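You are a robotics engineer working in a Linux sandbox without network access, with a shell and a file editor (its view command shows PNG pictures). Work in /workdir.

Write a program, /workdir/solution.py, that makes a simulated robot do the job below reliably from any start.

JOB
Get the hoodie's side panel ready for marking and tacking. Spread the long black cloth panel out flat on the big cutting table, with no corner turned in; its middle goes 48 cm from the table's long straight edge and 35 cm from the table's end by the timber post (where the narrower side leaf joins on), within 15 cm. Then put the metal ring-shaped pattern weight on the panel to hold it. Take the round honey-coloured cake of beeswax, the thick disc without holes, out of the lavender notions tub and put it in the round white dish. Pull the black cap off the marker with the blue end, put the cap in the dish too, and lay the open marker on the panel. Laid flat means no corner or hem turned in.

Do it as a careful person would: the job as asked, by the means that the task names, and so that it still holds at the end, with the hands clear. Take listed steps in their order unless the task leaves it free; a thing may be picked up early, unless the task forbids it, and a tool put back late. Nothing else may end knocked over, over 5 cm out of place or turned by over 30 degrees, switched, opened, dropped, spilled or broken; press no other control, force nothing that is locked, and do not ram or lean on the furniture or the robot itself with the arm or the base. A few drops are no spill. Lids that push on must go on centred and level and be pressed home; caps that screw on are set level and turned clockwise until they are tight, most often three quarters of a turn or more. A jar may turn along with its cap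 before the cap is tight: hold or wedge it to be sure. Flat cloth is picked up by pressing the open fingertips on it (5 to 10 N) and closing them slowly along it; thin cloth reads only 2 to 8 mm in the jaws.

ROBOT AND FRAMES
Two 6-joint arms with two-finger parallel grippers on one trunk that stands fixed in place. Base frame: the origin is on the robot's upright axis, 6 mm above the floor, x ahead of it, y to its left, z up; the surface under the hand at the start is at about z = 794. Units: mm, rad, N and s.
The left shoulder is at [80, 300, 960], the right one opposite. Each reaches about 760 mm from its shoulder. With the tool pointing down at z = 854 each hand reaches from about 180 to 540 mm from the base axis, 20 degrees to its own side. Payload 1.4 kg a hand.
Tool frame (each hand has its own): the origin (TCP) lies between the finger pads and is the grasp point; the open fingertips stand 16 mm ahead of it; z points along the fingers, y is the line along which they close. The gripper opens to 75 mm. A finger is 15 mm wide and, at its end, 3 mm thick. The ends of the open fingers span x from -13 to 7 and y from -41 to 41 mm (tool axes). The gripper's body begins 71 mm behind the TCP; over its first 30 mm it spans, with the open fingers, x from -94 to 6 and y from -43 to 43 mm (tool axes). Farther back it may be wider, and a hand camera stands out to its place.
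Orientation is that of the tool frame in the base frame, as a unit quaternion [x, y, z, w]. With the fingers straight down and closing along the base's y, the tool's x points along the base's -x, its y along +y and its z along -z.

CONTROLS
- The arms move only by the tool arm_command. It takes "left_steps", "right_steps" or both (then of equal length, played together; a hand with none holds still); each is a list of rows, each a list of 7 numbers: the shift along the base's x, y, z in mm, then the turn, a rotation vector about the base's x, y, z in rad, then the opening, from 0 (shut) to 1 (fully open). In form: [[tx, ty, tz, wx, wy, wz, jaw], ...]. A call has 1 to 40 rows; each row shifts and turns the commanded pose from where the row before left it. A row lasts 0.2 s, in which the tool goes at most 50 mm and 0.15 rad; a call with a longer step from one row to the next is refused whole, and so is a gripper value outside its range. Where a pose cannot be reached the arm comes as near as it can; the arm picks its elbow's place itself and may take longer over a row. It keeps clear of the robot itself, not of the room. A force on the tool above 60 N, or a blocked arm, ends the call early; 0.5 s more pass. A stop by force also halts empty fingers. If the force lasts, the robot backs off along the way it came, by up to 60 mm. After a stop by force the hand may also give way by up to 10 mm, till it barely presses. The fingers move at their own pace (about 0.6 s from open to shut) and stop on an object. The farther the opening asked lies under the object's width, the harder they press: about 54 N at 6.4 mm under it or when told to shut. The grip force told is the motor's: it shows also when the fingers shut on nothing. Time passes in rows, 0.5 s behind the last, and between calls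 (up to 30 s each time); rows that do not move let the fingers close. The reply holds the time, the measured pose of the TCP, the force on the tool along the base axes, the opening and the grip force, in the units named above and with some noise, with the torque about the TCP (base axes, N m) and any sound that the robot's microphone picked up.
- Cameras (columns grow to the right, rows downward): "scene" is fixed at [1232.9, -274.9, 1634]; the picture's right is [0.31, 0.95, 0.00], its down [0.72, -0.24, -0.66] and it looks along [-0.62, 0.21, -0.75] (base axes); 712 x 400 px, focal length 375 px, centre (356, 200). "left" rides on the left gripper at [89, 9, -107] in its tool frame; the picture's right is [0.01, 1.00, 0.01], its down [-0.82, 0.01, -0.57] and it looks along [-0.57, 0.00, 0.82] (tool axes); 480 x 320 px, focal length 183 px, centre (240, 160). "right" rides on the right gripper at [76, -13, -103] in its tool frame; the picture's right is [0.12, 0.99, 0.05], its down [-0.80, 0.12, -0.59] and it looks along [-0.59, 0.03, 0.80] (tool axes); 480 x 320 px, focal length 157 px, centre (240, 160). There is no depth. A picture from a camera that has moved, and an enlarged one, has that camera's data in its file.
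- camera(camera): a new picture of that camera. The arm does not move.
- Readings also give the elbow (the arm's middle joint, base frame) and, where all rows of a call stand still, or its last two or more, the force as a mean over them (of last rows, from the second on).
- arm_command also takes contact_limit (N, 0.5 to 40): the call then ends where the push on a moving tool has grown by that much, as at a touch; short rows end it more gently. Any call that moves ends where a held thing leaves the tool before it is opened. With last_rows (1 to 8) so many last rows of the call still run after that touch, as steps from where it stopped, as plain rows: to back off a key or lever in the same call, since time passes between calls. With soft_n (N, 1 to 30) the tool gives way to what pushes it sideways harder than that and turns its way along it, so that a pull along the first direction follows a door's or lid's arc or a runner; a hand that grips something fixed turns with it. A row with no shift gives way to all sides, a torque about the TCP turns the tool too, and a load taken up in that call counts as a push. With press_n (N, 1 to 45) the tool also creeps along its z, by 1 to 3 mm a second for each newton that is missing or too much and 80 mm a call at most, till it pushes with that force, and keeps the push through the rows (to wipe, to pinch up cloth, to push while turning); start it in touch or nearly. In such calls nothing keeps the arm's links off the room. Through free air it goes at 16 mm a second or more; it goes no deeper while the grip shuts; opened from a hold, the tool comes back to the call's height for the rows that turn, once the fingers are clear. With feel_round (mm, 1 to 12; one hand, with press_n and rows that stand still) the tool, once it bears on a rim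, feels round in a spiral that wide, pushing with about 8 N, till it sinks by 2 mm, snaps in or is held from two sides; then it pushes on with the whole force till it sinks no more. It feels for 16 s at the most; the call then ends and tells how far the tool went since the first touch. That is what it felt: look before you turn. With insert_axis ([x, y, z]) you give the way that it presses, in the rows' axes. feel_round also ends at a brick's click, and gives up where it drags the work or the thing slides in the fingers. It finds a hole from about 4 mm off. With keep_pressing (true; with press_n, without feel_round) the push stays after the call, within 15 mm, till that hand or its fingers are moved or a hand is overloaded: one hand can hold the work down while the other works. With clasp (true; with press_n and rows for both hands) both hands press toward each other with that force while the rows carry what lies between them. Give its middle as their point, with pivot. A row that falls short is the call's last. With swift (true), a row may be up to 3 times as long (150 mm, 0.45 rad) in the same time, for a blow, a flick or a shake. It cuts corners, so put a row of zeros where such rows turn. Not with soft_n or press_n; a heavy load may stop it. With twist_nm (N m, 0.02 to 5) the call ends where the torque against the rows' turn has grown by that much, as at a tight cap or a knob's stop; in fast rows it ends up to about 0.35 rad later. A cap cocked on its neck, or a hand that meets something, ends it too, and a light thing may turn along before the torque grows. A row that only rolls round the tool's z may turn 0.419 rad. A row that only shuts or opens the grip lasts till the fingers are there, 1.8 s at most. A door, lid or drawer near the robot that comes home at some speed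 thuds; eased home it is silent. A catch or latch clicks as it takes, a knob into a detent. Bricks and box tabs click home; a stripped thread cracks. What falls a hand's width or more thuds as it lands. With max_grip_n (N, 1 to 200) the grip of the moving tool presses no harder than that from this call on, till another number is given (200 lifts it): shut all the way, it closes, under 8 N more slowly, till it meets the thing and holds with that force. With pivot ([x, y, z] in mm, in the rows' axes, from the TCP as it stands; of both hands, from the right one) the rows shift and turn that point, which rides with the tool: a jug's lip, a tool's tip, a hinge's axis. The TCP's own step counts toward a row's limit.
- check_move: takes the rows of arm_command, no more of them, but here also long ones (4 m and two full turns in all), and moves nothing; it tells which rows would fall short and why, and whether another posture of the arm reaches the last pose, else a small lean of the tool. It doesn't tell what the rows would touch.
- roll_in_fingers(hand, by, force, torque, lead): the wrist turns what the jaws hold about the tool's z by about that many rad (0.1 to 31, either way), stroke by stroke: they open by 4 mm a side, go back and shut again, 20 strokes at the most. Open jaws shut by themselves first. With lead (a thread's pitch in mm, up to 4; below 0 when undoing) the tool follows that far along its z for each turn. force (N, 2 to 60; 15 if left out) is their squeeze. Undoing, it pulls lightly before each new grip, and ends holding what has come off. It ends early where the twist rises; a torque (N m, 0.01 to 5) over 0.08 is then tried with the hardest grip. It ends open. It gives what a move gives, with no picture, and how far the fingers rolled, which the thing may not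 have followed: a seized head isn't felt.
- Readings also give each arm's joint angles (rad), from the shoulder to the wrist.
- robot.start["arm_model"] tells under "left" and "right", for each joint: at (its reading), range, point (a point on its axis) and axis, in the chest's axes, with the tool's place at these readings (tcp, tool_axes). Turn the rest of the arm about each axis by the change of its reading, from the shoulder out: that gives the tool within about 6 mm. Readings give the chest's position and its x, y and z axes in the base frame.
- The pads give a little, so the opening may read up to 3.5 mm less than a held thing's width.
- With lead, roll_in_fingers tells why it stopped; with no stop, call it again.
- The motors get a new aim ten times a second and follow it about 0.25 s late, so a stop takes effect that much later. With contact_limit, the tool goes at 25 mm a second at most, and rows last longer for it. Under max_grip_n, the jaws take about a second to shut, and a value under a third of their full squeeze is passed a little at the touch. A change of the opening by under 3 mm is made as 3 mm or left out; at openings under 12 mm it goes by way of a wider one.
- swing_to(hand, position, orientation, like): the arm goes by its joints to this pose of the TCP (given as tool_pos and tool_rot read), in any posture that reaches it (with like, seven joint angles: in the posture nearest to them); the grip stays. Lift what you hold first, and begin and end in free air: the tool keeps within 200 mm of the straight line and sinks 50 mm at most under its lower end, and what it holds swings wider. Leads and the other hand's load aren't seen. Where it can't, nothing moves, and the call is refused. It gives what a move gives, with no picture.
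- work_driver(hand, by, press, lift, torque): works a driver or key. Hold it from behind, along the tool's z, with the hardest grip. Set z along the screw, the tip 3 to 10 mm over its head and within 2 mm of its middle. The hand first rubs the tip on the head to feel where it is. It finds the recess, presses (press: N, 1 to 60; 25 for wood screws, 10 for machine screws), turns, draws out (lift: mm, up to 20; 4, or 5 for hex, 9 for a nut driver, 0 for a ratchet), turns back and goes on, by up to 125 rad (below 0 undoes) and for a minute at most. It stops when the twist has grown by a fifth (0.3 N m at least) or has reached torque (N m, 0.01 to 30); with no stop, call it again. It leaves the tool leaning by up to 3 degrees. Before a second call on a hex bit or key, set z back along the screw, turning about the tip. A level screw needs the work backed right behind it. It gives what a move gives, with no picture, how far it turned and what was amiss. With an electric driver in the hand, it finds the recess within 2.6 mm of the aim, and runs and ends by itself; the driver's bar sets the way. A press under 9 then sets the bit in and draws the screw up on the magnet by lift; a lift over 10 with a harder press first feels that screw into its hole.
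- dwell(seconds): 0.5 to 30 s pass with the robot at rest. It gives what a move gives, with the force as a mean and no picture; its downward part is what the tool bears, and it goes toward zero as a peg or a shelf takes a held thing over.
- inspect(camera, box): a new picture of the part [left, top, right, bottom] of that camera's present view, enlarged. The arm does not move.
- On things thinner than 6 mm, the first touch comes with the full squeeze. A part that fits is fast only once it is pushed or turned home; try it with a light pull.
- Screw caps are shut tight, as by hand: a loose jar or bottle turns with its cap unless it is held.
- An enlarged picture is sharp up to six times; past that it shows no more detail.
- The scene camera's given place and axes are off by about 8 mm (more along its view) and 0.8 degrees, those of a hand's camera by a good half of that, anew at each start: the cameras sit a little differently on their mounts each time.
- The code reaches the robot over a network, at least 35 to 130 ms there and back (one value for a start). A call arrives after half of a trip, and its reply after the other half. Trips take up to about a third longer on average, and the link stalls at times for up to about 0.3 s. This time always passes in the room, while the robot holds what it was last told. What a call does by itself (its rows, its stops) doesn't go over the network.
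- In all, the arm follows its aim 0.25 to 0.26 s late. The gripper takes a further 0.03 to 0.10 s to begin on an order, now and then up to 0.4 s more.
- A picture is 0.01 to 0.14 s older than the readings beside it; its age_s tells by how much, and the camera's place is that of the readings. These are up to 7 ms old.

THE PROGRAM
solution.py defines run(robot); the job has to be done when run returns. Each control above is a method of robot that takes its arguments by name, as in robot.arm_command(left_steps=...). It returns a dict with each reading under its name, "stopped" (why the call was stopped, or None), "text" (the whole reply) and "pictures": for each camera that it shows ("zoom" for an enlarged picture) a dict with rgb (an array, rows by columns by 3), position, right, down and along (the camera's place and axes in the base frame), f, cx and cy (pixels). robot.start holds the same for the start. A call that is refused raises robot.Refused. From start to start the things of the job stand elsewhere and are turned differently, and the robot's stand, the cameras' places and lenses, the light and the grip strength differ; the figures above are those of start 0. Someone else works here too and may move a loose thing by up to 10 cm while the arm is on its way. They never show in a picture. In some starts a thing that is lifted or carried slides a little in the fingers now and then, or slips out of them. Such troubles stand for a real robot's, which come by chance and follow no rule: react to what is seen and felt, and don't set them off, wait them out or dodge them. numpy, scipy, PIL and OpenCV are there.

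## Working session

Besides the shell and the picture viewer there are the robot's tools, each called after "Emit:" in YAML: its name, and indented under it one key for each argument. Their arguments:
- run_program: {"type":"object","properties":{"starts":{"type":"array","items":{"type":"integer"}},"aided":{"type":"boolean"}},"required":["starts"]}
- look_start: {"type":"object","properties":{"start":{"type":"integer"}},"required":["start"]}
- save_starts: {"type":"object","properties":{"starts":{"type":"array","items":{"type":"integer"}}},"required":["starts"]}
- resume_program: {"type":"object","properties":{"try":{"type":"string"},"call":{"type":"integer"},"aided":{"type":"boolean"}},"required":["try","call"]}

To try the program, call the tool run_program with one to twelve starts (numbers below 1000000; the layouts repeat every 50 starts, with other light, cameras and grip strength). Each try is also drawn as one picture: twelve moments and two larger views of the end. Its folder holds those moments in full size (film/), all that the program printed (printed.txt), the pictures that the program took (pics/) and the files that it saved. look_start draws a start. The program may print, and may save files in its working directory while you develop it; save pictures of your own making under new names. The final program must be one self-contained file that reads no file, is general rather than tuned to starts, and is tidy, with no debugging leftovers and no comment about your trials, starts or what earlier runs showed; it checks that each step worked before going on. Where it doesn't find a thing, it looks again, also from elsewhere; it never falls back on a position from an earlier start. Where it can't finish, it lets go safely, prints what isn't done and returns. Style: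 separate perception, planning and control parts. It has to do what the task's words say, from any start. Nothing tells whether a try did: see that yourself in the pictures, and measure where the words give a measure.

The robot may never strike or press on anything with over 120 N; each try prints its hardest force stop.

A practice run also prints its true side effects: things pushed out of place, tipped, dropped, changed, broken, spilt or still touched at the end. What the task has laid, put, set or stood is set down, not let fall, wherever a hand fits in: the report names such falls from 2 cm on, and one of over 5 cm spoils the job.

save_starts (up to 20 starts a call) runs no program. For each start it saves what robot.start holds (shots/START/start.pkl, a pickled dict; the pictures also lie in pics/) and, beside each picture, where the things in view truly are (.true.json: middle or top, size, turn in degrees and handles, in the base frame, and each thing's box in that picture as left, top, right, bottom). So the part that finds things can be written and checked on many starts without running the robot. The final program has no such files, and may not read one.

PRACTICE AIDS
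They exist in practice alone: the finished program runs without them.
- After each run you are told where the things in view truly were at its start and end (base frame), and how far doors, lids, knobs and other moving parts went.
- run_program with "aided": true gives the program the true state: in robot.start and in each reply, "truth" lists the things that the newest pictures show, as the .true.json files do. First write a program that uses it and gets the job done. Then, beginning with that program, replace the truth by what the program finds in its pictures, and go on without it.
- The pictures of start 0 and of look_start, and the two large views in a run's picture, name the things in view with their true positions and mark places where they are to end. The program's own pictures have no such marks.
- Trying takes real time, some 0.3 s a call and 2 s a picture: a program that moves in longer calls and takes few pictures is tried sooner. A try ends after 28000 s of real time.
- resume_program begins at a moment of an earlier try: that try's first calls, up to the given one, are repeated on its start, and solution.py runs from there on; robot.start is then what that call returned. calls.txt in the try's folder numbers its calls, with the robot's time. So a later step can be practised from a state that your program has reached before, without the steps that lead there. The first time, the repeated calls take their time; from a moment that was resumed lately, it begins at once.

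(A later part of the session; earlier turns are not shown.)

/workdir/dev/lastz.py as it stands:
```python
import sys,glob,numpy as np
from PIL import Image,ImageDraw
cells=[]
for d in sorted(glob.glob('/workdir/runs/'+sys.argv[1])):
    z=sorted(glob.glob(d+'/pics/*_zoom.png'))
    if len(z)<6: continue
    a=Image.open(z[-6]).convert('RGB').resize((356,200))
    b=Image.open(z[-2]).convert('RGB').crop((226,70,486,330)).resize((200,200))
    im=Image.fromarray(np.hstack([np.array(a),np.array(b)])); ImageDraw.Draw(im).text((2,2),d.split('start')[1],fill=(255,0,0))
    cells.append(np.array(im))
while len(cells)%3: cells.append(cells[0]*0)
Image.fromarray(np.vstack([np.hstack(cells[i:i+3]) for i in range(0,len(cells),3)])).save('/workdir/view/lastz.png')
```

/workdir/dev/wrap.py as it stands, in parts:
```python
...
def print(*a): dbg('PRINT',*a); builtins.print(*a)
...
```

Emit:
run_program:
  starts: [505,511,517,522,528,533,538,541,544,546,549,558]

```text
start 505: the program ran to its end; ended at 293 s after 211 calls; force stops 0; side effects: none; picture: runs/051_start505/film.png
truly, at the start (base frame, mm): black side panel middle [433.0, -417.0, 792.0], its own corners [[275.0, -334.0, 792.0], [257.0, -445.0, 792.0], [590.0, -494.0, 792.0], [608.0, -383.0, 792.0]], 100% lying open; left end of the cutting table top [707.0, -208.0, 791.0], turned -97.0 degrees; pattern weight middle [316.0, -161.0, 794.0], turned 143.0 degrees; cake of beeswax middle [460.0, 86.0, 802.0], turned 69.0 degrees; sorting dish top [425.0, -95.0, 797.0], turned -93.0 degrees; fabric marker middle [300.0, -274.0, 798.0], turned -101.0 degrees; thread cone middle [396.0, 223.0, 839.0], turned -102.0 degrees; spool of thread middle [386.0, 280.0, 819.0], turned -102.0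 degrees; marker cap middle [246.0, -263.0, 798.0], turned -101.0 degrees; spool of thread middle [435.0, 277.0, 819.0], turned -102.0 degrees; spare button middle [336.0, 214.0, 796.0], turned -102.0 degrees; thimble middle [364.0, 181.0, 805.0], turned -102.0 degrees; spool of thread middle [457.0, 312.0, 819.0], turned -102.0 degrees; spare button middle [333.0, 181.0, 796.0], turned -72.0 degrees; thread cone middle [499.0, 272.0, 839.0], turned -102.0 degrees; sorting dish middle [425.0, -95.0, 809.0], turned -93.0 degrees
truly, at the end (base frame, mm): black side panel middle [641.0, -220.0, 792.0], its own corners [[462.0, -222.0, 792.0], [499.0, -327.0, 792.0], [815.0, -209.0, 792.0], [776.0, -105.0, 792.0]], 100% lying open; left end of the cutting table top [707.0, -208.0, 791.0], turned -97.0 degrees; pattern weight middle [661.0, -211.0, 797.0], turned 106.0 degrees; cake of beeswax middle [436.0, -104.0, 805.0], turned 81.0 degrees; sorting dish top [424.0, -98.0, 797.0], turned -100.0 degrees; fabric marker middle [565.0, -250.0, 801.0], turned -38.0 degrees; spool of thread middle [386.0, 280.0, 819.0], turned -102.0 degrees; spool of thread middle [457.0, 312.0, 819.0], turned -102.0 degrees; spool of thread middle [436.0, 277.0, 819.0], turned -102.0 degrees; thread cone middle [396.0, 223.0, 839.0], turned -102.0 degrees; spool of thread middle [517.0, 316.0, 819.0], turned -102.0 degrees; thread cone middle [499.0, 272.0, 839.0], turned -102.0 degrees; card of bias binding middle [460.0, 206.0, 800.0], turned -94.0 degrees; ribbed plastic tag middle [392.0, 134.0, 796.0], turned -127.0 degrees; reel of ribbon middle [568.0, 285.0, 801.0], turned -102.0 degrees; notions tub middle [496.0, 189.0, 816.0], turned -102.0 degrees

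start 511: the program ran to its end; ended at 296 s after 209 calls; force stops 0; side effects: none; picture: runs/051_start511/film.png
truly, at the start (base frame, mm): black side panel middle [556.0, -478.0, 807.0], its own corners [[381.0, -436.0, 806.0], [391.0, -547.0, 806.0], [727.0, -515.0, 806.0], [717.0, -403.0, 806.0]], 100% lying open; left end of the cutting table top [771.0, -210.0, 805.0], turned -83.0 degrees; pattern weight middle [345.0, -202.0, 809.0], turned 155.0 degrees; cake of beeswax middle [490.0, 1.0, 817.0], turned 8.0 degrees; sorting dish top [482.0, -149.0, 812.0], turned -79.0 degrees; fabric marker middle [390.0, -379.0, 813.0], turned -89.0 degrees; spool of thread middle [450.0, 234.0, 834.0], turned -79.0 degrees; spool of thread middle [396.0, 206.0, 834.0], turned -79.0 degrees; marker cap middle [335.0, -379.0, 813.0], turned -89.0 degrees; thread cone middle [451.0, 187.0, 854.0], turned -79.0 degrees; spool of thread middle [391.0, 166.0, 834.0], turned -79.0 degrees; reel of ribbon middle [509.0, 226.0, 816.0], turned -79.0 degrees; spool of thread middle [344.0, 148.0, 834.0], turned -79.0 degrees; sorting dish middle [482.0, -149.0, 823.0], turned -79.0 degrees; thread cone middle [376.0, 100.0, 854.0], turned -79.0 degrees; card of bias binding middle [442.0, 110.0, 814.0], turned -71.0 degrees
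truly, at the end (base frame, mm): black side panel middle [676.0, -242.0, 807.0], its own corners [[522.0, -335.0, 806.0], [608.0, -407.0, 806.0], [822.0, -146.0, 806.0], [735.0, -75.0, 806.0]], 100% lying open; left end of the cutting table top [771.0, -210.0, 805.0], turned -83.0 degrees; pattern weight middle [673.0, -223.0, 812.0], turned 141.0 degrees; cake of beeswax middle [502.0, -158.0, 820.0], turned -3.0 degrees; sorting dish top [494.0, -153.0, 812.0], turned -78.0 degrees; fabric marker middle [608.0, -307.0, 815.0], turned -9.0 degrees; spool of thread middle [396.0, 206.0, 834.0], turned -79.0 degrees; spool of thread middle [450.0, 234.0, 834.0], turned -79.0 degrees; spool of thread middle [391.0, 166.0, 834.0], turned -79.0 degrees; spool of thread middle [344.0, 148.0, 834.0], turned -79.0 degrees; thread cone middle [451.0, 187.0, 854.0], turned -79.0 degrees; reel of ribbon middle [510.0, 226.0, 816.0], turned -79.0 degrees; thread cone middle [376.0, 100.0, 854.0], turned -79.0 degrees
truly, parts that move: top left chest drawer slides from 0 (shut) to 323 (open) mm: 0 at the start, 0 to 0 on the way, 0 at the end

start 517: the program ran to its end; ended at 271 s after 204 calls; force stops 0; side effects: none; picture: runs/051_start517/film.png
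truly, at the start (base frame, mm): black side panel middle [494.0, -554.0, 809.0], its own corners [[327.0, -489.0, 809.0], [322.0, -601.0, 809.0], [659.0, -612.0, 809.0], [664.0, -500.0, 809.0]], 100% lying open; left end of the cutting table top [742.0, -315.0, 807.0], turned -90.0 degrees; pattern weight middle [472.0, -423.0, 811.0], turned -17.0 degrees; cake of beeswax middle [502.0, -71.0, 819.0], turned 122.0 degrees; sorting dish top [443.0, -232.0, 814.0], turned -109.0 degrees; fabric marker middle [333.0, -430.0, 815.0], turned -110.0 degrees; sorting dish middle [443.0, -232.0, 825.0], turned -109.0 degrees; spool of thread middle [471.0, 164.0, 836.0], turned -81.0 degrees; spool of thread middle [416.0, 138.0, 836.0], turned -81.0 degrees; marker cap middle [282.0, -410.0, 815.0], turned -110.0 degrees; thread cone middle [470.0, 116.0, 856.0], turned -81.0 degrees; spool of thread middle [409.0, 97.0, 836.0], turned -81.0 degrees; reel of ribbon middle [530.0, 153.0, 818.0], turned -81.0 degrees; spool of thread middle [362.0, 82.0, 836.0], turned -81.0 degrees; chalk pencil middle [482.0, -103.0, 817.0], turned 101.0 degrees; big purple bead middle [460.0, -88.0, 820.0], turned -81.0 degrees
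truly, at the end (base frame, mm): black side panel middle [683.0, -299.0, 809.0], its own corners [[544.0, -406.0, 809.0], [636.0, -471.0, 809.0], [815.0, -185.0, 809.0], [719.0, -126.0, 809.0]], 100% lying open; left end of the cutting table top [742.0, -315.0, 807.0], turned -90.0 degrees; pattern weight middle [683.0, -288.0, 814.0], turned 11.0 degrees; cake of beeswax middle [456.0, -244.0, 822.0], turned 103.0 degrees; sorting dish top [449.0, -234.0, 814.0], turned -110.0 degrees; fabric marker middle [616.0, -375.0, 817.0], turned -2.0 degrees; spool of thread middle [416.0, 138.0, 836.0], turned -81.0 degrees; spool of thread middle [471.0, 164.0, 836.0], turned -81.0 degrees; spool of thread middle [362.0, 82.0, 836.0], turned -81.0 degrees; spool of thread middle [410.0, 97.0, 836.0], turned -81.0 degrees; thread cone middle [470.0, 116.0, 856.0], turned -81.0 degrees

start 522: the program ran to its end; ended at 315 s after 226 calls; force stops 0; side effects: none; picture: runs/051_start522/film.png
truly, at the start (base frame, mm): black side panel middle [442.0, -456.0, 803.0], its own corners [[279.0, -382.0, 802.0], [267.0, -493.0, 802.0], [603.0, -524.0, 802.0], [615.0, -413.0, 802.0]], 100% lying open; left end of the cutting table top [704.0, -233.0, 801.0], turned -94.0 degrees; pattern weight middle [295.0, -242.0, 805.0], turned -98.0 degrees; cake of beeswax middle [441.0, 53.0, 813.0], turned -65.0 degrees; sorting dish top [430.0, -127.0, 808.0], turned -100.0 degrees; fabric marker middle [285.0, -316.0, 809.0], turned -96.0 degrees; spool of thread middle [426.0, 279.0, 830.0], turned -100.0 degrees; spool of thread middle [407.0, 242.0, 830.0], turned -100.0 degrees; spool of thread middle [357.0, 243.0, 830.0], turned -100.0 degrees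; thread cone middle [471.0, 241.0, 850.0], turned -100.0 degrees; spool of thread middle [486.0, 286.0, 830.0], turned -100.0 degrees; thread cone middle [370.0, 187.0, 850.0], turned -100.0 degrees; card of bias binding middle [435.0, 173.0, 810.0], turned -92.0 degrees; reel of ribbon middle [539.0, 257.0, 812.0], turned -100.0 degrees; spare button middle [310.0, 174.0, 807.0], turned -100.0 degrees; notions tub middle [472.0, 157.0, 827.0], turned -100.0 degrees
truly, at the end (base frame, mm): black side panel middle [642.0, -277.0, 802.0], its own corners [[465.0, -252.0, 802.0], [488.0, -361.0, 802.0], [813.0, -300.0, 802.0], [795.0, -190.0, 802.0]], 100% lying open; left end of the cutting table top [704.0, -233.0, 801.0], turned -94.0 degrees; pattern weight middle [665.0, -281.0, 808.0], turned -39.0 degrees; cake of beeswax middle [436.0, -131.0, 816.0], turned -50.0 degrees; sorting dish top [428.0, -136.0, 808.0], turned -96.0 degrees; fabric marker middle [550.0, -298.0, 811.0], turned -59.0 degrees; spool of thread middle [358.0, 243.0, 830.0], turned -100.0 degrees; spool of thread middle [426.0, 279.0, 830.0], turned -100.0 degrees; spool of thread middle [407.0, 242.0, 830.0], turned -100.0 degrees; spool of thread middle [486.0, 286.0, 830.0], turned -100.0 degrees; thread cone middle [370.0, 187.0, 850.0], turned -100.0 degrees; thread cone middle [471.0, 241.0, 850.0], turned -100.0 degrees; spare button middle [311.0, 174.0, 807.0], turned -100.0 degrees; card of bias binding middle [435.0, 173.0, 810.0], turned -92.0 degrees; reel of ribbon middle [539.0, 257.0, 812.0], turned -100.0 degrees; notions tub middle [472.0, 158.0, 827.0], turned -100.0 degrees
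weighting the panel: an arm fell short of its aim

start 528: the program ran to its end; ended at 315 s after 216 calls; force stops 0; side effects: none; picture: runs/051_start528/film.png
truly, at the start (base frame, mm): black side panel middle [458.0, -471.0, 794.0], its own corners [[293.0, -402.0, 794.0], [285.0, -514.0, 794.0], [622.0, -534.0, 794.0], [630.0, -422.0, 794.0]], 100% lying open; left end of the cutting table top [713.0, -239.0, 793.0], turned -92.0 degrees; pattern weight middle [450.0, -251.0, 797.0], turned 69.0 degrees; cake of beeswax middle [461.0, 26.0, 805.0], turned -152.0 degrees; sorting dish top [426.0, -131.0, 800.0], turned -75.0 degrees; fabric marker middle [305.0, -342.0, 800.0], turned -102.0 degrees; spool of thread middle [397.0, 243.0, 822.0], turned -87.0 degrees; spool of thread middle [337.0, 192.0, 822.0], turned -87.0 degrees; spool of thread middle [386.0, 203.0, 822.0], turned -87.0 degrees; thread cone middle [448.0, 216.0, 842.0], turned -87.0 degrees; thread cone middle [362.0, 141.0, 842.0], turned -87.0 degrees; spool of thread middle [454.0, 263.0, 822.0], turned -87.0 degrees; marker cap middle [251.0, -330.0, 800.0], turned -102.0 degrees; sorting dish middle [426.0, -131.0, 811.0], turned -75.0 degrees; spare button middle [307.0, 116.0, 798.0], turned -87.0 degrees; card of bias binding middle [428.0, 141.0, 802.0], turned -79.0 degrees
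truly, at the end (base frame, mm): black side panel middle [643.0, -287.0, 794.0], its own corners [[466.0, -310.0, 794.0], [515.0, -411.0, 794.0], [815.0, -259.0, 794.0], [766.0, -159.0, 794.0]], 100% lying open; left end of the cutting table top [713.0, -239.0, 793.0], turned -92.0 degrees; pattern weight middle [661.0, -271.0, 799.0], turned -9.0 degrees; cake of beeswax middle [429.0, -132.0, 808.0], turned -126.0 degrees; sorting dish top [427.0, -139.0, 800.0], turned -74.0 degrees; fabric marker middle [554.0, -326.0, 803.0], turned -33.0 degrees; spool of thread middle [404.0, 248.0, 822.0], turned -86.0 degrees; spool of thread middle [345.0, 198.0, 822.0], turned -86.0 degrees; spool of thread middle [461.0, 269.0, 822.0], turned -86.0 degrees; spool of thread middle [394.0, 209.0, 822.0], turned -86.0 degrees; thread cone middle [456.0, 222.0, 842.0], turned -87.0 degrees; thread cone middle [370.0, 146.0, 842.0], turned -86.0 degrees; reel of ribbon middle [519.0, 252.0, 804.0], turned -86.0 degrees; spare button middle [315.0, 121.0, 798.0], turned -86.0 degrees; card of bias binding middle [436.0, 147.0, 802.0], turned -79.0 degrees; thimble middle [351.0, 97.0, 807.0], turned -86.0 degrees

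start 533: the program ran to its end; ended at 308 s after 228 calls; force stops 0; side effects: none; picture: runs/051_start533/film.png
truly, at the start (base frame, mm): black side panel middle [484.0, -440.0, 796.0], its own corners [[317.0, -374.0, 796.0], [312.0, -486.0, 796.0], [648.0, -498.0, 796.0], [654.0, -387.0, 796.0]], 100% lying open; left end of the cutting table top [732.0, -202.0, 795.0], turned -91.0 degrees; pattern weight middle [327.0, -147.0, 799.0], turned -121.0 degrees; cake of beeswax middle [484.0, 52.0, 807.0], turned 26.0 degrees; sorting dish top [435.0, -106.0, 802.0], turned -76.0 degrees; fabric marker middle [332.0, -305.0, 802.0], turned -99.0 degrees; spool of thread middle [345.0, 206.0, 824.0], turned -82.0 degrees; spool of thread middle [400.0, 262.0, 824.0], turned -82.0 degrees; spool of thread middle [393.0, 221.0, 824.0], turned -82.0 degrees; thread cone middle [375.0, 157.0, 844.0], turned -82.0 degrees; thread cone middle [454.0, 239.0, 844.0], turned -82.0 degrees; spool of thread middle [455.0, 287.0, 824.0], turned -82.0 degrees; marker cap middle [278.0, -295.0, 802.0], turned -99.0 degrees; sorting dish middle [435.0, -106.0, 813.0], turned -76.0 degrees; spare button middle [322.0, 127.0, 800.0], turned -82.0 degrees; card of bias binding middle [441.0, 164.0, 804.0], turned -74.0 degrees
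truly, at the end (base frame, mm): black side panel middle [643.0, -238.0, 796.0], its own corners [[466.0, -265.0, 796.0], [517.0, -365.0, 796.0], [815.0, -206.0, 796.0], [763.0, -107.0, 796.0]], 100% lying open; left end of the cutting table top [732.0, -202.0, 795.0], turned -91.0 degrees; pattern weight middle [662.0, -214.0, 801.0], turned -158.0 degrees; cake of beeswax middle [446.0, -109.0, 810.0], turned 18.0 degrees; sorting dish top [443.0, -106.0, 802.0], turned -76.0 degrees; fabric marker middle [554.0, -271.0, 805.0], turned 147.0 degrees; spool of thread middle [400.0, 262.0, 824.0], turned -82.0 degrees; spool of thread middle [455.0, 287.0, 824.0], turned -82.0 degrees; spool of thread middle [345.0, 206.0, 824.0], turned -82.0 degrees; spool of thread middle [393.0, 221.0, 824.0], turned -82.0 degrees; thread cone middle [454.0, 240.0, 844.0], turned -82.0 degrees; thread cone middle [375.0, 157.0, 844.0], turned -82.0 degrees; reel of ribbon middle [514.0, 276.0, 806.0], turned -82.0 degrees; spare button middle [322.0, 127.0, 800.0], turned -82.0 degrees; card of bias binding middle [441.0, 164.0, 804.0], turned -74.0 degrees; thimble middle [360.0, 106.0, 809.0], turned -82.0 degrees
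pulling the cap off: the marker slipped out of the fingers

start 538: the program ran to its end; ended at 303 s after 223 calls; force stops 0; side effects: none; picture: runs/051_start538/film.png
truly, at the start (base frame, mm): black side panel middle [515.0, -409.0, 802.0], its own corners [[343.0, -360.0, 802.0], [348.0, -471.0, 802.0], [684.0, -453.0, 802.0], [680.0, -341.0, 802.0]], 100% lying open; left end of the cutting table top [741.0, -150.0, 800.0], turned -85.0 degrees; pattern weight middle [323.0, -143.0, 804.0], turned 48.0 degrees; cake of beeswax middle [460.0, 78.0, 812.0], turned 59.0 degrees; sorting dish top [439.0, -71.0, 807.0], turned -81.0 degrees; fabric marker middle [341.0, -285.0, 808.0], turned -84.0 degrees; spool of thread middle [323.0, 234.0, 829.0], turned -82.0 degrees; spool of thread middle [378.0, 289.0, 829.0], turned -82.0 degrees; spool of thread middle [371.0, 249.0, 829.0], turned -82.0 degrees; thread cone middle [352.0, 184.0, 849.0], turned -82.0 degrees; marker cap middle [287.0, -290.0, 808.0], turned -84.0 degrees; thread cone middle [432.0, 266.0, 849.0], turned -82.0 degrees; spool of thread middle [433.0, 314.0, 829.0], turned -82.0 degrees; spare button middle [299.0, 155.0, 806.0], turned -82.0 degrees; card of bias binding middle [418.0, 191.0, 809.0], turned -74.0 degrees; thimble middle [337.0, 134.0, 814.0], turned -82.0 degrees
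truly, at the end (base frame, mm): black side panel middle [668.0, -156.0, 802.0], its own corners [[496.0, -202.0, 802.0], [559.0, -295.0, 802.0], [834.0, -107.0, 802.0], [773.0, -14.0, 802.0]], 100% lying open; left end of the cutting table top [741.0, -150.0, 800.0], turned -85.0 degrees; pattern weight middle [679.0, -164.0, 807.0], turned 30.0 degrees; cake of beeswax middle [452.0, -64.0, 815.0], turned 55.0 degrees; sorting dish top [443.0, -72.0, 807.0], turned -78.0 degrees; fabric marker middle [607.0, -213.0, 810.0], turned -22.0 degrees; spool of thread middle [378.0, 289.0, 829.0], turned -82.0 degrees; spool of thread middle [433.0, 314.0, 829.0], turned -82.0 degrees; spool of thread middle [323.0, 234.0, 829.0], turned -82.0 degrees; spool of thread middle [371.0, 249.0, 829.0], turned -82.0 degrees; thread cone middle [432.0, 266.0, 849.0], turned -82.0 degrees; thread cone middle [353.0, 184.0, 849.0], turned -82.0 degrees; reel of ribbon middle [493.0, 302.0, 811.0], turned -82.0 degrees; spare button middle [299.0, 155.0, 806.0], turned -82.0 degrees; card of bias binding middle [418.0, 191.0, 809.0], turned -74.0 degrees; notions tub middle [458.0, 187.0, 826.0], turned -82.0 degrees
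truly, parts that move: top left chest drawer slides from 0 (shut) to 323 (open) mm: 0 at the start, 0 to 0 on the way, 0 at the end

start 541: the program ran to its end; ended at 296 s after 211 calls; force stops 0; side effects: none; picture: runs/051_start541/film.png
truly, at the start (base frame, mm): black side panel middle [501.0, -444.0, 802.0], its own corners [[337.0, -372.0, 802.0], [327.0, -483.0, 802.0], [664.0, -509.0, 802.0], [673.0, -397.0, 802.0]], 100% lying open; left end of the cutting table top [759.0, -216.0, 801.0], turned -93.0 degrees; pattern weight middle [360.0, -172.0, 805.0], turned 132.0 degrees; cake of beeswax middle [502.0, 33.0, 813.0], turned -97.0 degrees; sorting dish top [462.0, -113.0, 808.0], turned -78.0 degrees; fabric marker middle [355.0, -307.0, 808.0], turned -77.0 degrees; spool of thread middle [440.0, 251.0, 830.0], turned -87.0 degrees; spool of thread middle [429.0, 211.0, 830.0], turned -87.0 degrees; spool of thread middle [380.0, 201.0, 830.0], turned -87.0 degrees; spool of thread middle [497.0, 270.0, 830.0], turned -87.0 degrees; marker cap middle [301.0, -318.0, 808.0], turned -77.0 degrees; thread cone middle [491.0, 223.0, 850.0], turned -87.0 degrees; thread cone middle [405.0, 149.0, 850.0], turned -87.0 degrees; reel of ribbon middle [555.0, 253.0, 812.0], turned -87.0 degrees; card of bias binding middle [471.0, 149.0, 810.0], turned -79.0 degrees; spare button middle [349.0, 124.0, 806.0], turned -87.0 degrees
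truly, at the end (base frame, mm): black side panel middle [661.0, -244.0, 802.0], its own corners [[495.0, -310.0, 802.0], [567.0, -395.0, 802.0], [820.0, -172.0, 802.0], [745.0, -88.0, 802.0]], 100% lying open; left end of the cutting table top [759.0, -216.0, 801.0], turned -93.0 degrees; pattern weight middle [670.0, -214.0, 807.0], turned 116.0 degrees; cake of beeswax middle [466.0, -118.0, 816.0], turned -153.0 degrees; sorting dish top [464.0, -109.0, 808.0], turned -78.0 degrees; fabric marker middle [587.0, -292.0, 811.0], turned -23.0 degrees; spool of thread middle [440.0, 251.0, 830.0], turned -87.0 degrees; spool of thread middle [380.0, 201.0, 830.0], turned -87.0 degrees; spool of thread middle [497.0, 270.0, 830.0], turned -87.0 degrees; spool of thread middle [429.0, 211.0, 830.0], turned -87.0 degrees; thread cone middle [491.0, 223.0, 850.0], turned -87.0 degrees; thread cone middle [405.0, 149.0, 850.0], turned -87.0 degrees; spare button middle [349.0, 124.0, 806.0], turned -87.0 degrees; reel of ribbon middle [555.0, 253.0, 812.0], turned -87.0 degrees; card of bias binding middle [471.0, 149.0, 810.0], turned -79.0 degrees; thimble middle [385.0, 100.0, 815.0], turned -87.0 degrees
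truly, parts that move: top left chest drawer slides from 0 (shut) to 323 (open) mm: 0 at the start, 0 to 0 on the way, 0 at the end

start 544: the program ran to its end; ended at 294 s after 208 calls; force stops 0; side effects: none; picture: runs/051_start544/film.png
truly, at the start (base frame, mm): black side panel middle [428.0, -550.0, 810.0], its own corners [[270.0, -467.0, 809.0], [252.0, -578.0, 809.0], [586.0, -627.0, 809.0], [603.0, -516.0, 809.0]], 100% lying open; left end of the cutting table top [702.0, -341.0, 808.0], turned -97.0 degrees; pattern weight middle [347.0, -336.0, 812.0], turned 145.0 degrees; cake of beeswax middle [471.0, -80.0, 820.0], turned -138.0 degrees; sorting dish top [428.0, -209.0, 815.0], turned -84.0 degrees; fabric marker middle [289.0, -409.0, 816.0], turned -94.0 degrees; sorting dish middle [428.0, -209.0, 826.0], turned -84.0 degrees; spool of thread middle [464.0, 146.0, 837.0], turned -101.0 degrees; spool of thread middle [394.0, 112.0, 837.0], turned -101.0 degrees; spool of thread middle [443.0, 110.0, 837.0], turned -101.0 degrees; spool of thread middle [524.0, 151.0, 837.0], turned -101.0 degrees; marker cap middle [234.0, -404.0, 816.0], turned -94.0 degrees; chalk pencil middle [441.0, -102.0, 817.0], turned 81.0 degrees; thread cone middle [507.0, 107.0, 857.0], turned -101.0 degrees; big purple bead middle [426.0, -80.0, 820.0], turned -101.0 degrees; thread cone middle [405.0, 56.0, 857.0], turned -101.0 degrees
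truly, at the end (base frame, mm): black side panel middle [636.0, -331.0, 810.0], its own corners [[459.0, -340.0, 810.0], [500.0, -444.0, 809.0], [808.0, -316.0, 809.0], [766.0, -212.0, 809.0]], 100% lying open; left end of the cutting table top [702.0, -341.0, 808.0], turned -97.0 degrees; pattern weight middle [661.0, -328.0, 815.0], turned -178.0 degrees; cake of beeswax middle [433.0, -198.0, 826.0], turned -88.0 degrees; sorting dish top [428.0, -216.0, 815.0], turned -82.0 degrees; fabric marker middle [549.0, -372.0, 818.0], turned -34.0 degrees; spool of thread middle [395.0, 112.0, 837.0], turned -101.0 degrees; spool of thread middle [465.0, 146.0, 837.0], turned -101.0 degrees; spool of thread middle [444.0, 110.0, 837.0], turned -101.0 degrees

start 546: the program ran to its end; ended at 315 s after 228 calls; force stops 0; side effects: none; picture: runs/051_start546/film.png
truly, at the start (base frame, mm): black side panel middle [508.0, -501.0, 811.0], its own corners [[348.0, -420.0, 810.0], [332.0, -531.0, 810.0], [666.0, -575.0, 810.0], [682.0, -464.0, 810.0]], 100% lying open; left end of the cutting table top [778.0, -288.0, 809.0], turned -96.0 degrees; pattern weight middle [372.0, -284.0, 813.0], turned -125.0 degrees; cake of beeswax middle [541.0, -22.0, 821.0], turned -166.0 degrees; sorting dish top [504.0, -154.0, 816.0], turned -82.0 degrees; fabric marker middle [356.0, -356.0, 817.0], turned -88.0 degrees; marker cap middle [301.0, -357.0, 817.0], turned -88.0 degrees; spool of thread middle [450.0, 165.0, 838.0], turned -98.0 degrees; spool of thread middle [518.0, 203.0, 838.0], turned -98.0 degrees; spool of thread middle [500.0, 166.0, 838.0], turned -98.0 degrees; sorting dish middle [504.0, -154.0, 827.0], turned -82.0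 degrees; thread cone middle [465.0, 109.0, 858.0], turned -98.0 degrees; spool of thread middle [578.0, 212.0, 838.0], turned -98.0 degrees; thread cone middle [563.0, 167.0, 858.0], turned -98.0 degrees; spare button middle [406.0, 95.0, 815.0], turned -98.0 degrees; thimble middle [437.0, 65.0, 823.0], turned -98.0 degrees
truly, at the end (base frame, mm): black side panel middle [685.0, -299.0, 811.0], its own corners [[506.0, -304.0, 810.0], [544.0, -409.0, 810.0], [859.0, -287.0, 810.0], [818.0, -183.0, 810.0]], 100% lying open; left end of the cutting table top [778.0, -288.0, 809.0], turned -96.0 degrees; pattern weight middle [681.0, -289.0, 816.0], turned -59.0 degrees; cake of beeswax middle [520.0, -161.0, 824.0], turned 170.0 degrees; sorting dish top [515.0, -159.0, 816.0], turned -82.0 degrees; fabric marker middle [593.0, -324.0, 819.0], turned -30.0 degrees; spool of thread middle [452.0, 166.0, 838.0], turned -97.0 degrees; spool of thread middle [519.0, 205.0, 838.0], turned -97.0 degrees; spool of thread middle [501.0, 168.0, 838.0], turned -97.0 degrees

start 549: the program ran to its end; ended at 285 s after 210 calls; force stops 0; side effects: none; picture: runs/051_start549/film.png
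truly, at the start (base frame, mm): black side panel middle [422.0, -444.0, 799.0], its own corners [[261.0, -365.0, 799.0], [247.0, -476.0, 799.0], [582.0, -515.0, 799.0], [596.0, -404.0, 799.0]], 100% lying open; left end of the cutting table top [689.0, -226.0, 797.0], turned -95.0 degrees; pattern weight middle [332.0, -238.0, 801.0], turned -173.0 degrees; cake of beeswax middle [426.0, 33.0, 809.0], turned 67.0 degrees; sorting dish top [409.0, -121.0, 804.0], turned -101.0 degrees; fabric marker middle [285.0, -308.0, 805.0], turned -102.0 degrees; spool of thread middle [352.0, 227.0, 826.0], turned -102.0 degrees; thread cone middle [362.0, 170.0, 846.0], turned -102.0 degrees; spool of thread middle [401.0, 224.0, 826.0], turned -102.0 degrees; spool of thread middle [422.0, 259.0, 826.0], turned -102.0 degrees; thread cone middle [465.0, 219.0, 846.0], turned -102.0 degrees; spare button middle [301.0, 161.0, 803.0], turned -102.0 degrees; spool of thread middle [483.0, 263.0, 826.0], turned -102.0 degrees; marker cap middle [232.0, -295.0, 805.0], turned -102.0 degrees; thimble middle [330.0, 128.0, 812.0], turned -102.0 degrees; sorting dish middle [409.0, -121.0, 816.0], turned -101.0 degrees
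truly, at the end (base frame, mm): black side panel middle [624.0, -252.0, 799.0], its own corners [[446.0, -267.0, 799.0], [490.0, -369.0, 799.0], [798.0, -232.0, 799.0], [754.0, -130.0, 799.0]], 100% lying open; left end of the cutting table top [689.0, -226.0, 797.0], turned -95.0 degrees; pattern weight middle [644.0, -248.0, 804.0], turned 132.0 degrees; cake of beeswax middle [409.0, -133.0, 812.0], turned 31.0 degrees; sorting dish top [411.0, -120.0, 804.0], turned -100.0 degrees; fabric marker middle [551.0, -281.0, 808.0], turned -36.0 degrees; spool of thread middle [352.0, 227.0, 826.0], turned -102.0 degrees; spool of thread middle [423.0, 259.0, 826.0], turned -102.0 degrees; spool of thread middle [401.0, 224.0, 826.0], turned -102.0 degrees; spool of thread middle [483.0, 263.0, 826.0], turned -102.0 degrees; thread cone middle [362.0, 170.0, 846.0], turned -102.0 degrees; thread cone middle [465.0, 219.0, 846.0], turned -102.0 degrees; thimble middle [330.0, 128.0, 812.0], turned -102.0 degrees; card of bias binding middle [426.0, 153.0, 807.0], turned -94.0 degrees; reel of ribbon middle [534.0, 232.0, 808.0], turned -102.0 degrees; notions tub middle [462.0, 136.0, 823.0], turned -102.0 degrees
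truly, parts that move: top left chest drawer slides from 0 (shut) to 323 (open) mm: 0 at the start, 0 to 0 on the way, 0 at the end

start 558: the program ran to its end; ended at 289 s after 216 calls; force stops 0; side effects: none; picture: runs/051_start558/film.png
truly, at the start (base frame, mm): black side panel middle [490.0, -504.0, 794.0], its own corners [[326.0, -432.0, 794.0], [316.0, -543.0, 794.0], [652.0, -569.0, 794.0], [662.0, -458.0, 794.0]], 100% lying open; left end of the cutting table top [748.0, -276.0, 793.0], turned -93.0 degrees; pattern weight middle [436.0, -324.0, 796.0], turned -89.0 degrees; cake of beeswax middle [505.0, -29.0, 804.0], turned 61.0 degrees; sorting dish top [450.0, -176.0, 799.0], turned -90.0 degrees; fabric marker middle [331.0, -379.0, 800.0], turned -109.0 degrees; marker cap middle [280.0, -359.0, 800.0], turned -109.0 degrees; spool of thread middle [398.0, 148.0, 821.0], turned -92.0 degrees; spool of thread middle [462.0, 193.0, 821.0], turned -92.0 degrees; sorting dish middle [450.0, -176.0, 811.0], turned -90.0 degrees; spool of thread middle [447.0, 154.0, 821.0], turned -92.0 degrees; thread cone middle [418.0, 94.0, 841.0], turned -92.0 degrees; thread cone middle [510.0, 161.0, 841.0], turned -92.0 degrees; spool of thread middle [520.0, 207.0, 821.0], turned -92.0 degrees; spare button middle [360.0, 75.0, 798.0], turned -92.0 degrees; thimble middle [394.0, 47.0, 807.0], turned -92.0 degrees
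truly, at the end (base frame, mm): black side panel middle [658.0, -307.0, 794.0], its own corners [[492.0, -371.0, 794.0], [563.0, -457.0, 794.0], [819.0, -238.0, 794.0], [746.0, -152.0, 794.0]], 100% lying open; left end of the cutting table top [748.0, -276.0, 793.0], turned -93.0 degrees; pattern weight middle [674.0, -282.0, 799.0], turned -96.0 degrees; cake of beeswax middle [461.0, -182.0, 807.0], turned 51.0 degrees; sorting dish top [458.0, -181.0, 799.0], turned -89.0 degrees; fabric marker middle [591.0, -356.0, 803.0], turned -23.0 degrees; spool of thread middle [462.0, 193.0, 821.0], turned -92.0 degrees; spool of thread middle [398.0, 148.0, 821.0], turned -92.0 degrees; spool of thread middle [447.0, 154.0, 821.0], turned -92.0 degrees; spool of thread middle [520.0, 207.0, 821.0], turned -92.0 degrees; thread cone middle [511.0, 161.0, 841.0], turned -92.0 degrees
truly, parts that move: top left chest drawer slides from 0 (shut) to 323 (open) mm: 0 at the start, 0 to 0 on the way, 0 at the end
```

```bash
cd /workdir && python3 dev/lastz.py '051*'; for d in runs/051*; do echo "$d: $(cat $d/printed.txt)"; done; cmp solution.py runs/051_start558/solution.py && echo same; python3 - <<'E'
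import numpy as np
D={505:((641,-220),(707,-208),(425,-95),(424,-98)),511:((676,-242),(771,-210),(482,-149),(494,-153)),517:((683,-299),(742,-315),(443,-232),(449,-234)),522:((642,-277),(704,-233),(430,-127),(428,-136)),528:((643,-287),(713,-239),(426,-131),(427,-139)),533:((643,-238),(732,-202),(435,-106),(443,-106)),538:((668,-156),(741,-150),(439,-71),(443,-72)),541:((661,-244),(759,-216),(462,-113),(464,-109)),544:((636,-331),(702,-341),(428,-209),(428,-216)),546:((685,-299),(778,-288),(504,-154),(515,-159)),549:((624,-252),(689,-226),(409,-121),(411,-120)),558:((658,-307),(748,-276),(450,-176),(458,-181))}
for k,(a,b,c,d) in D.items(): print(k,'panel miss',round(np.hypot(*np.subtract(a,b))),'dish moved',round(np.hypot(*np.subtract(c,d))))
E
```

```text
runs/051_start505: 
runs/051_start511: 
runs/051_start517: 
runs/051_start522: weighting the panel: an arm fell short of its aim
runs/051_start528: 
runs/051_start533: pulling the cap off: the marker slipped out of the fingers
runs/051_start538: 
runs/051_start541: 
runs/051_start544: 
runs/051_start546: 
runs/051_start549: 
runs/051_start558: 
same
505 panel miss 67 dish moved 3
511 panel miss 100 dish moved 13
517 panel miss 61 dish moved 6
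522 panel miss 76 dish moved 9
528 panel miss 85 dish moved 8
533 panel miss 96 dish moved 8
538 panel miss 73 dish moved 4
541 panel miss 102 dish moved 4
544 panel miss 67 dish moved 7
546 panel miss 94 dish moved 12
549 panel miss 70 dish moved 2
558 panel miss 95 dish moved 9
```

View /workdir/view/lastz.png

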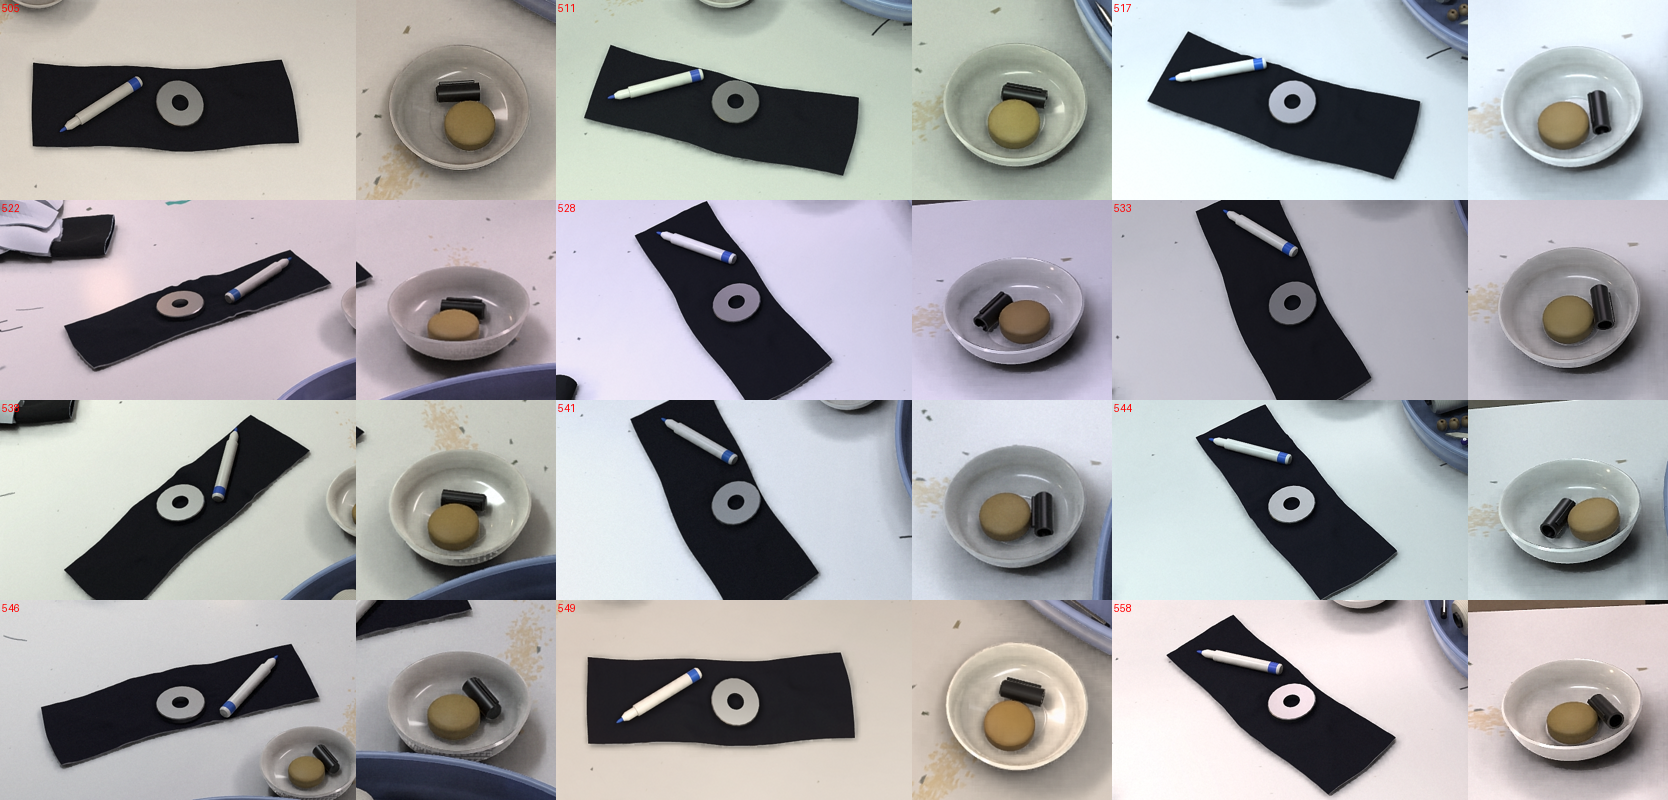

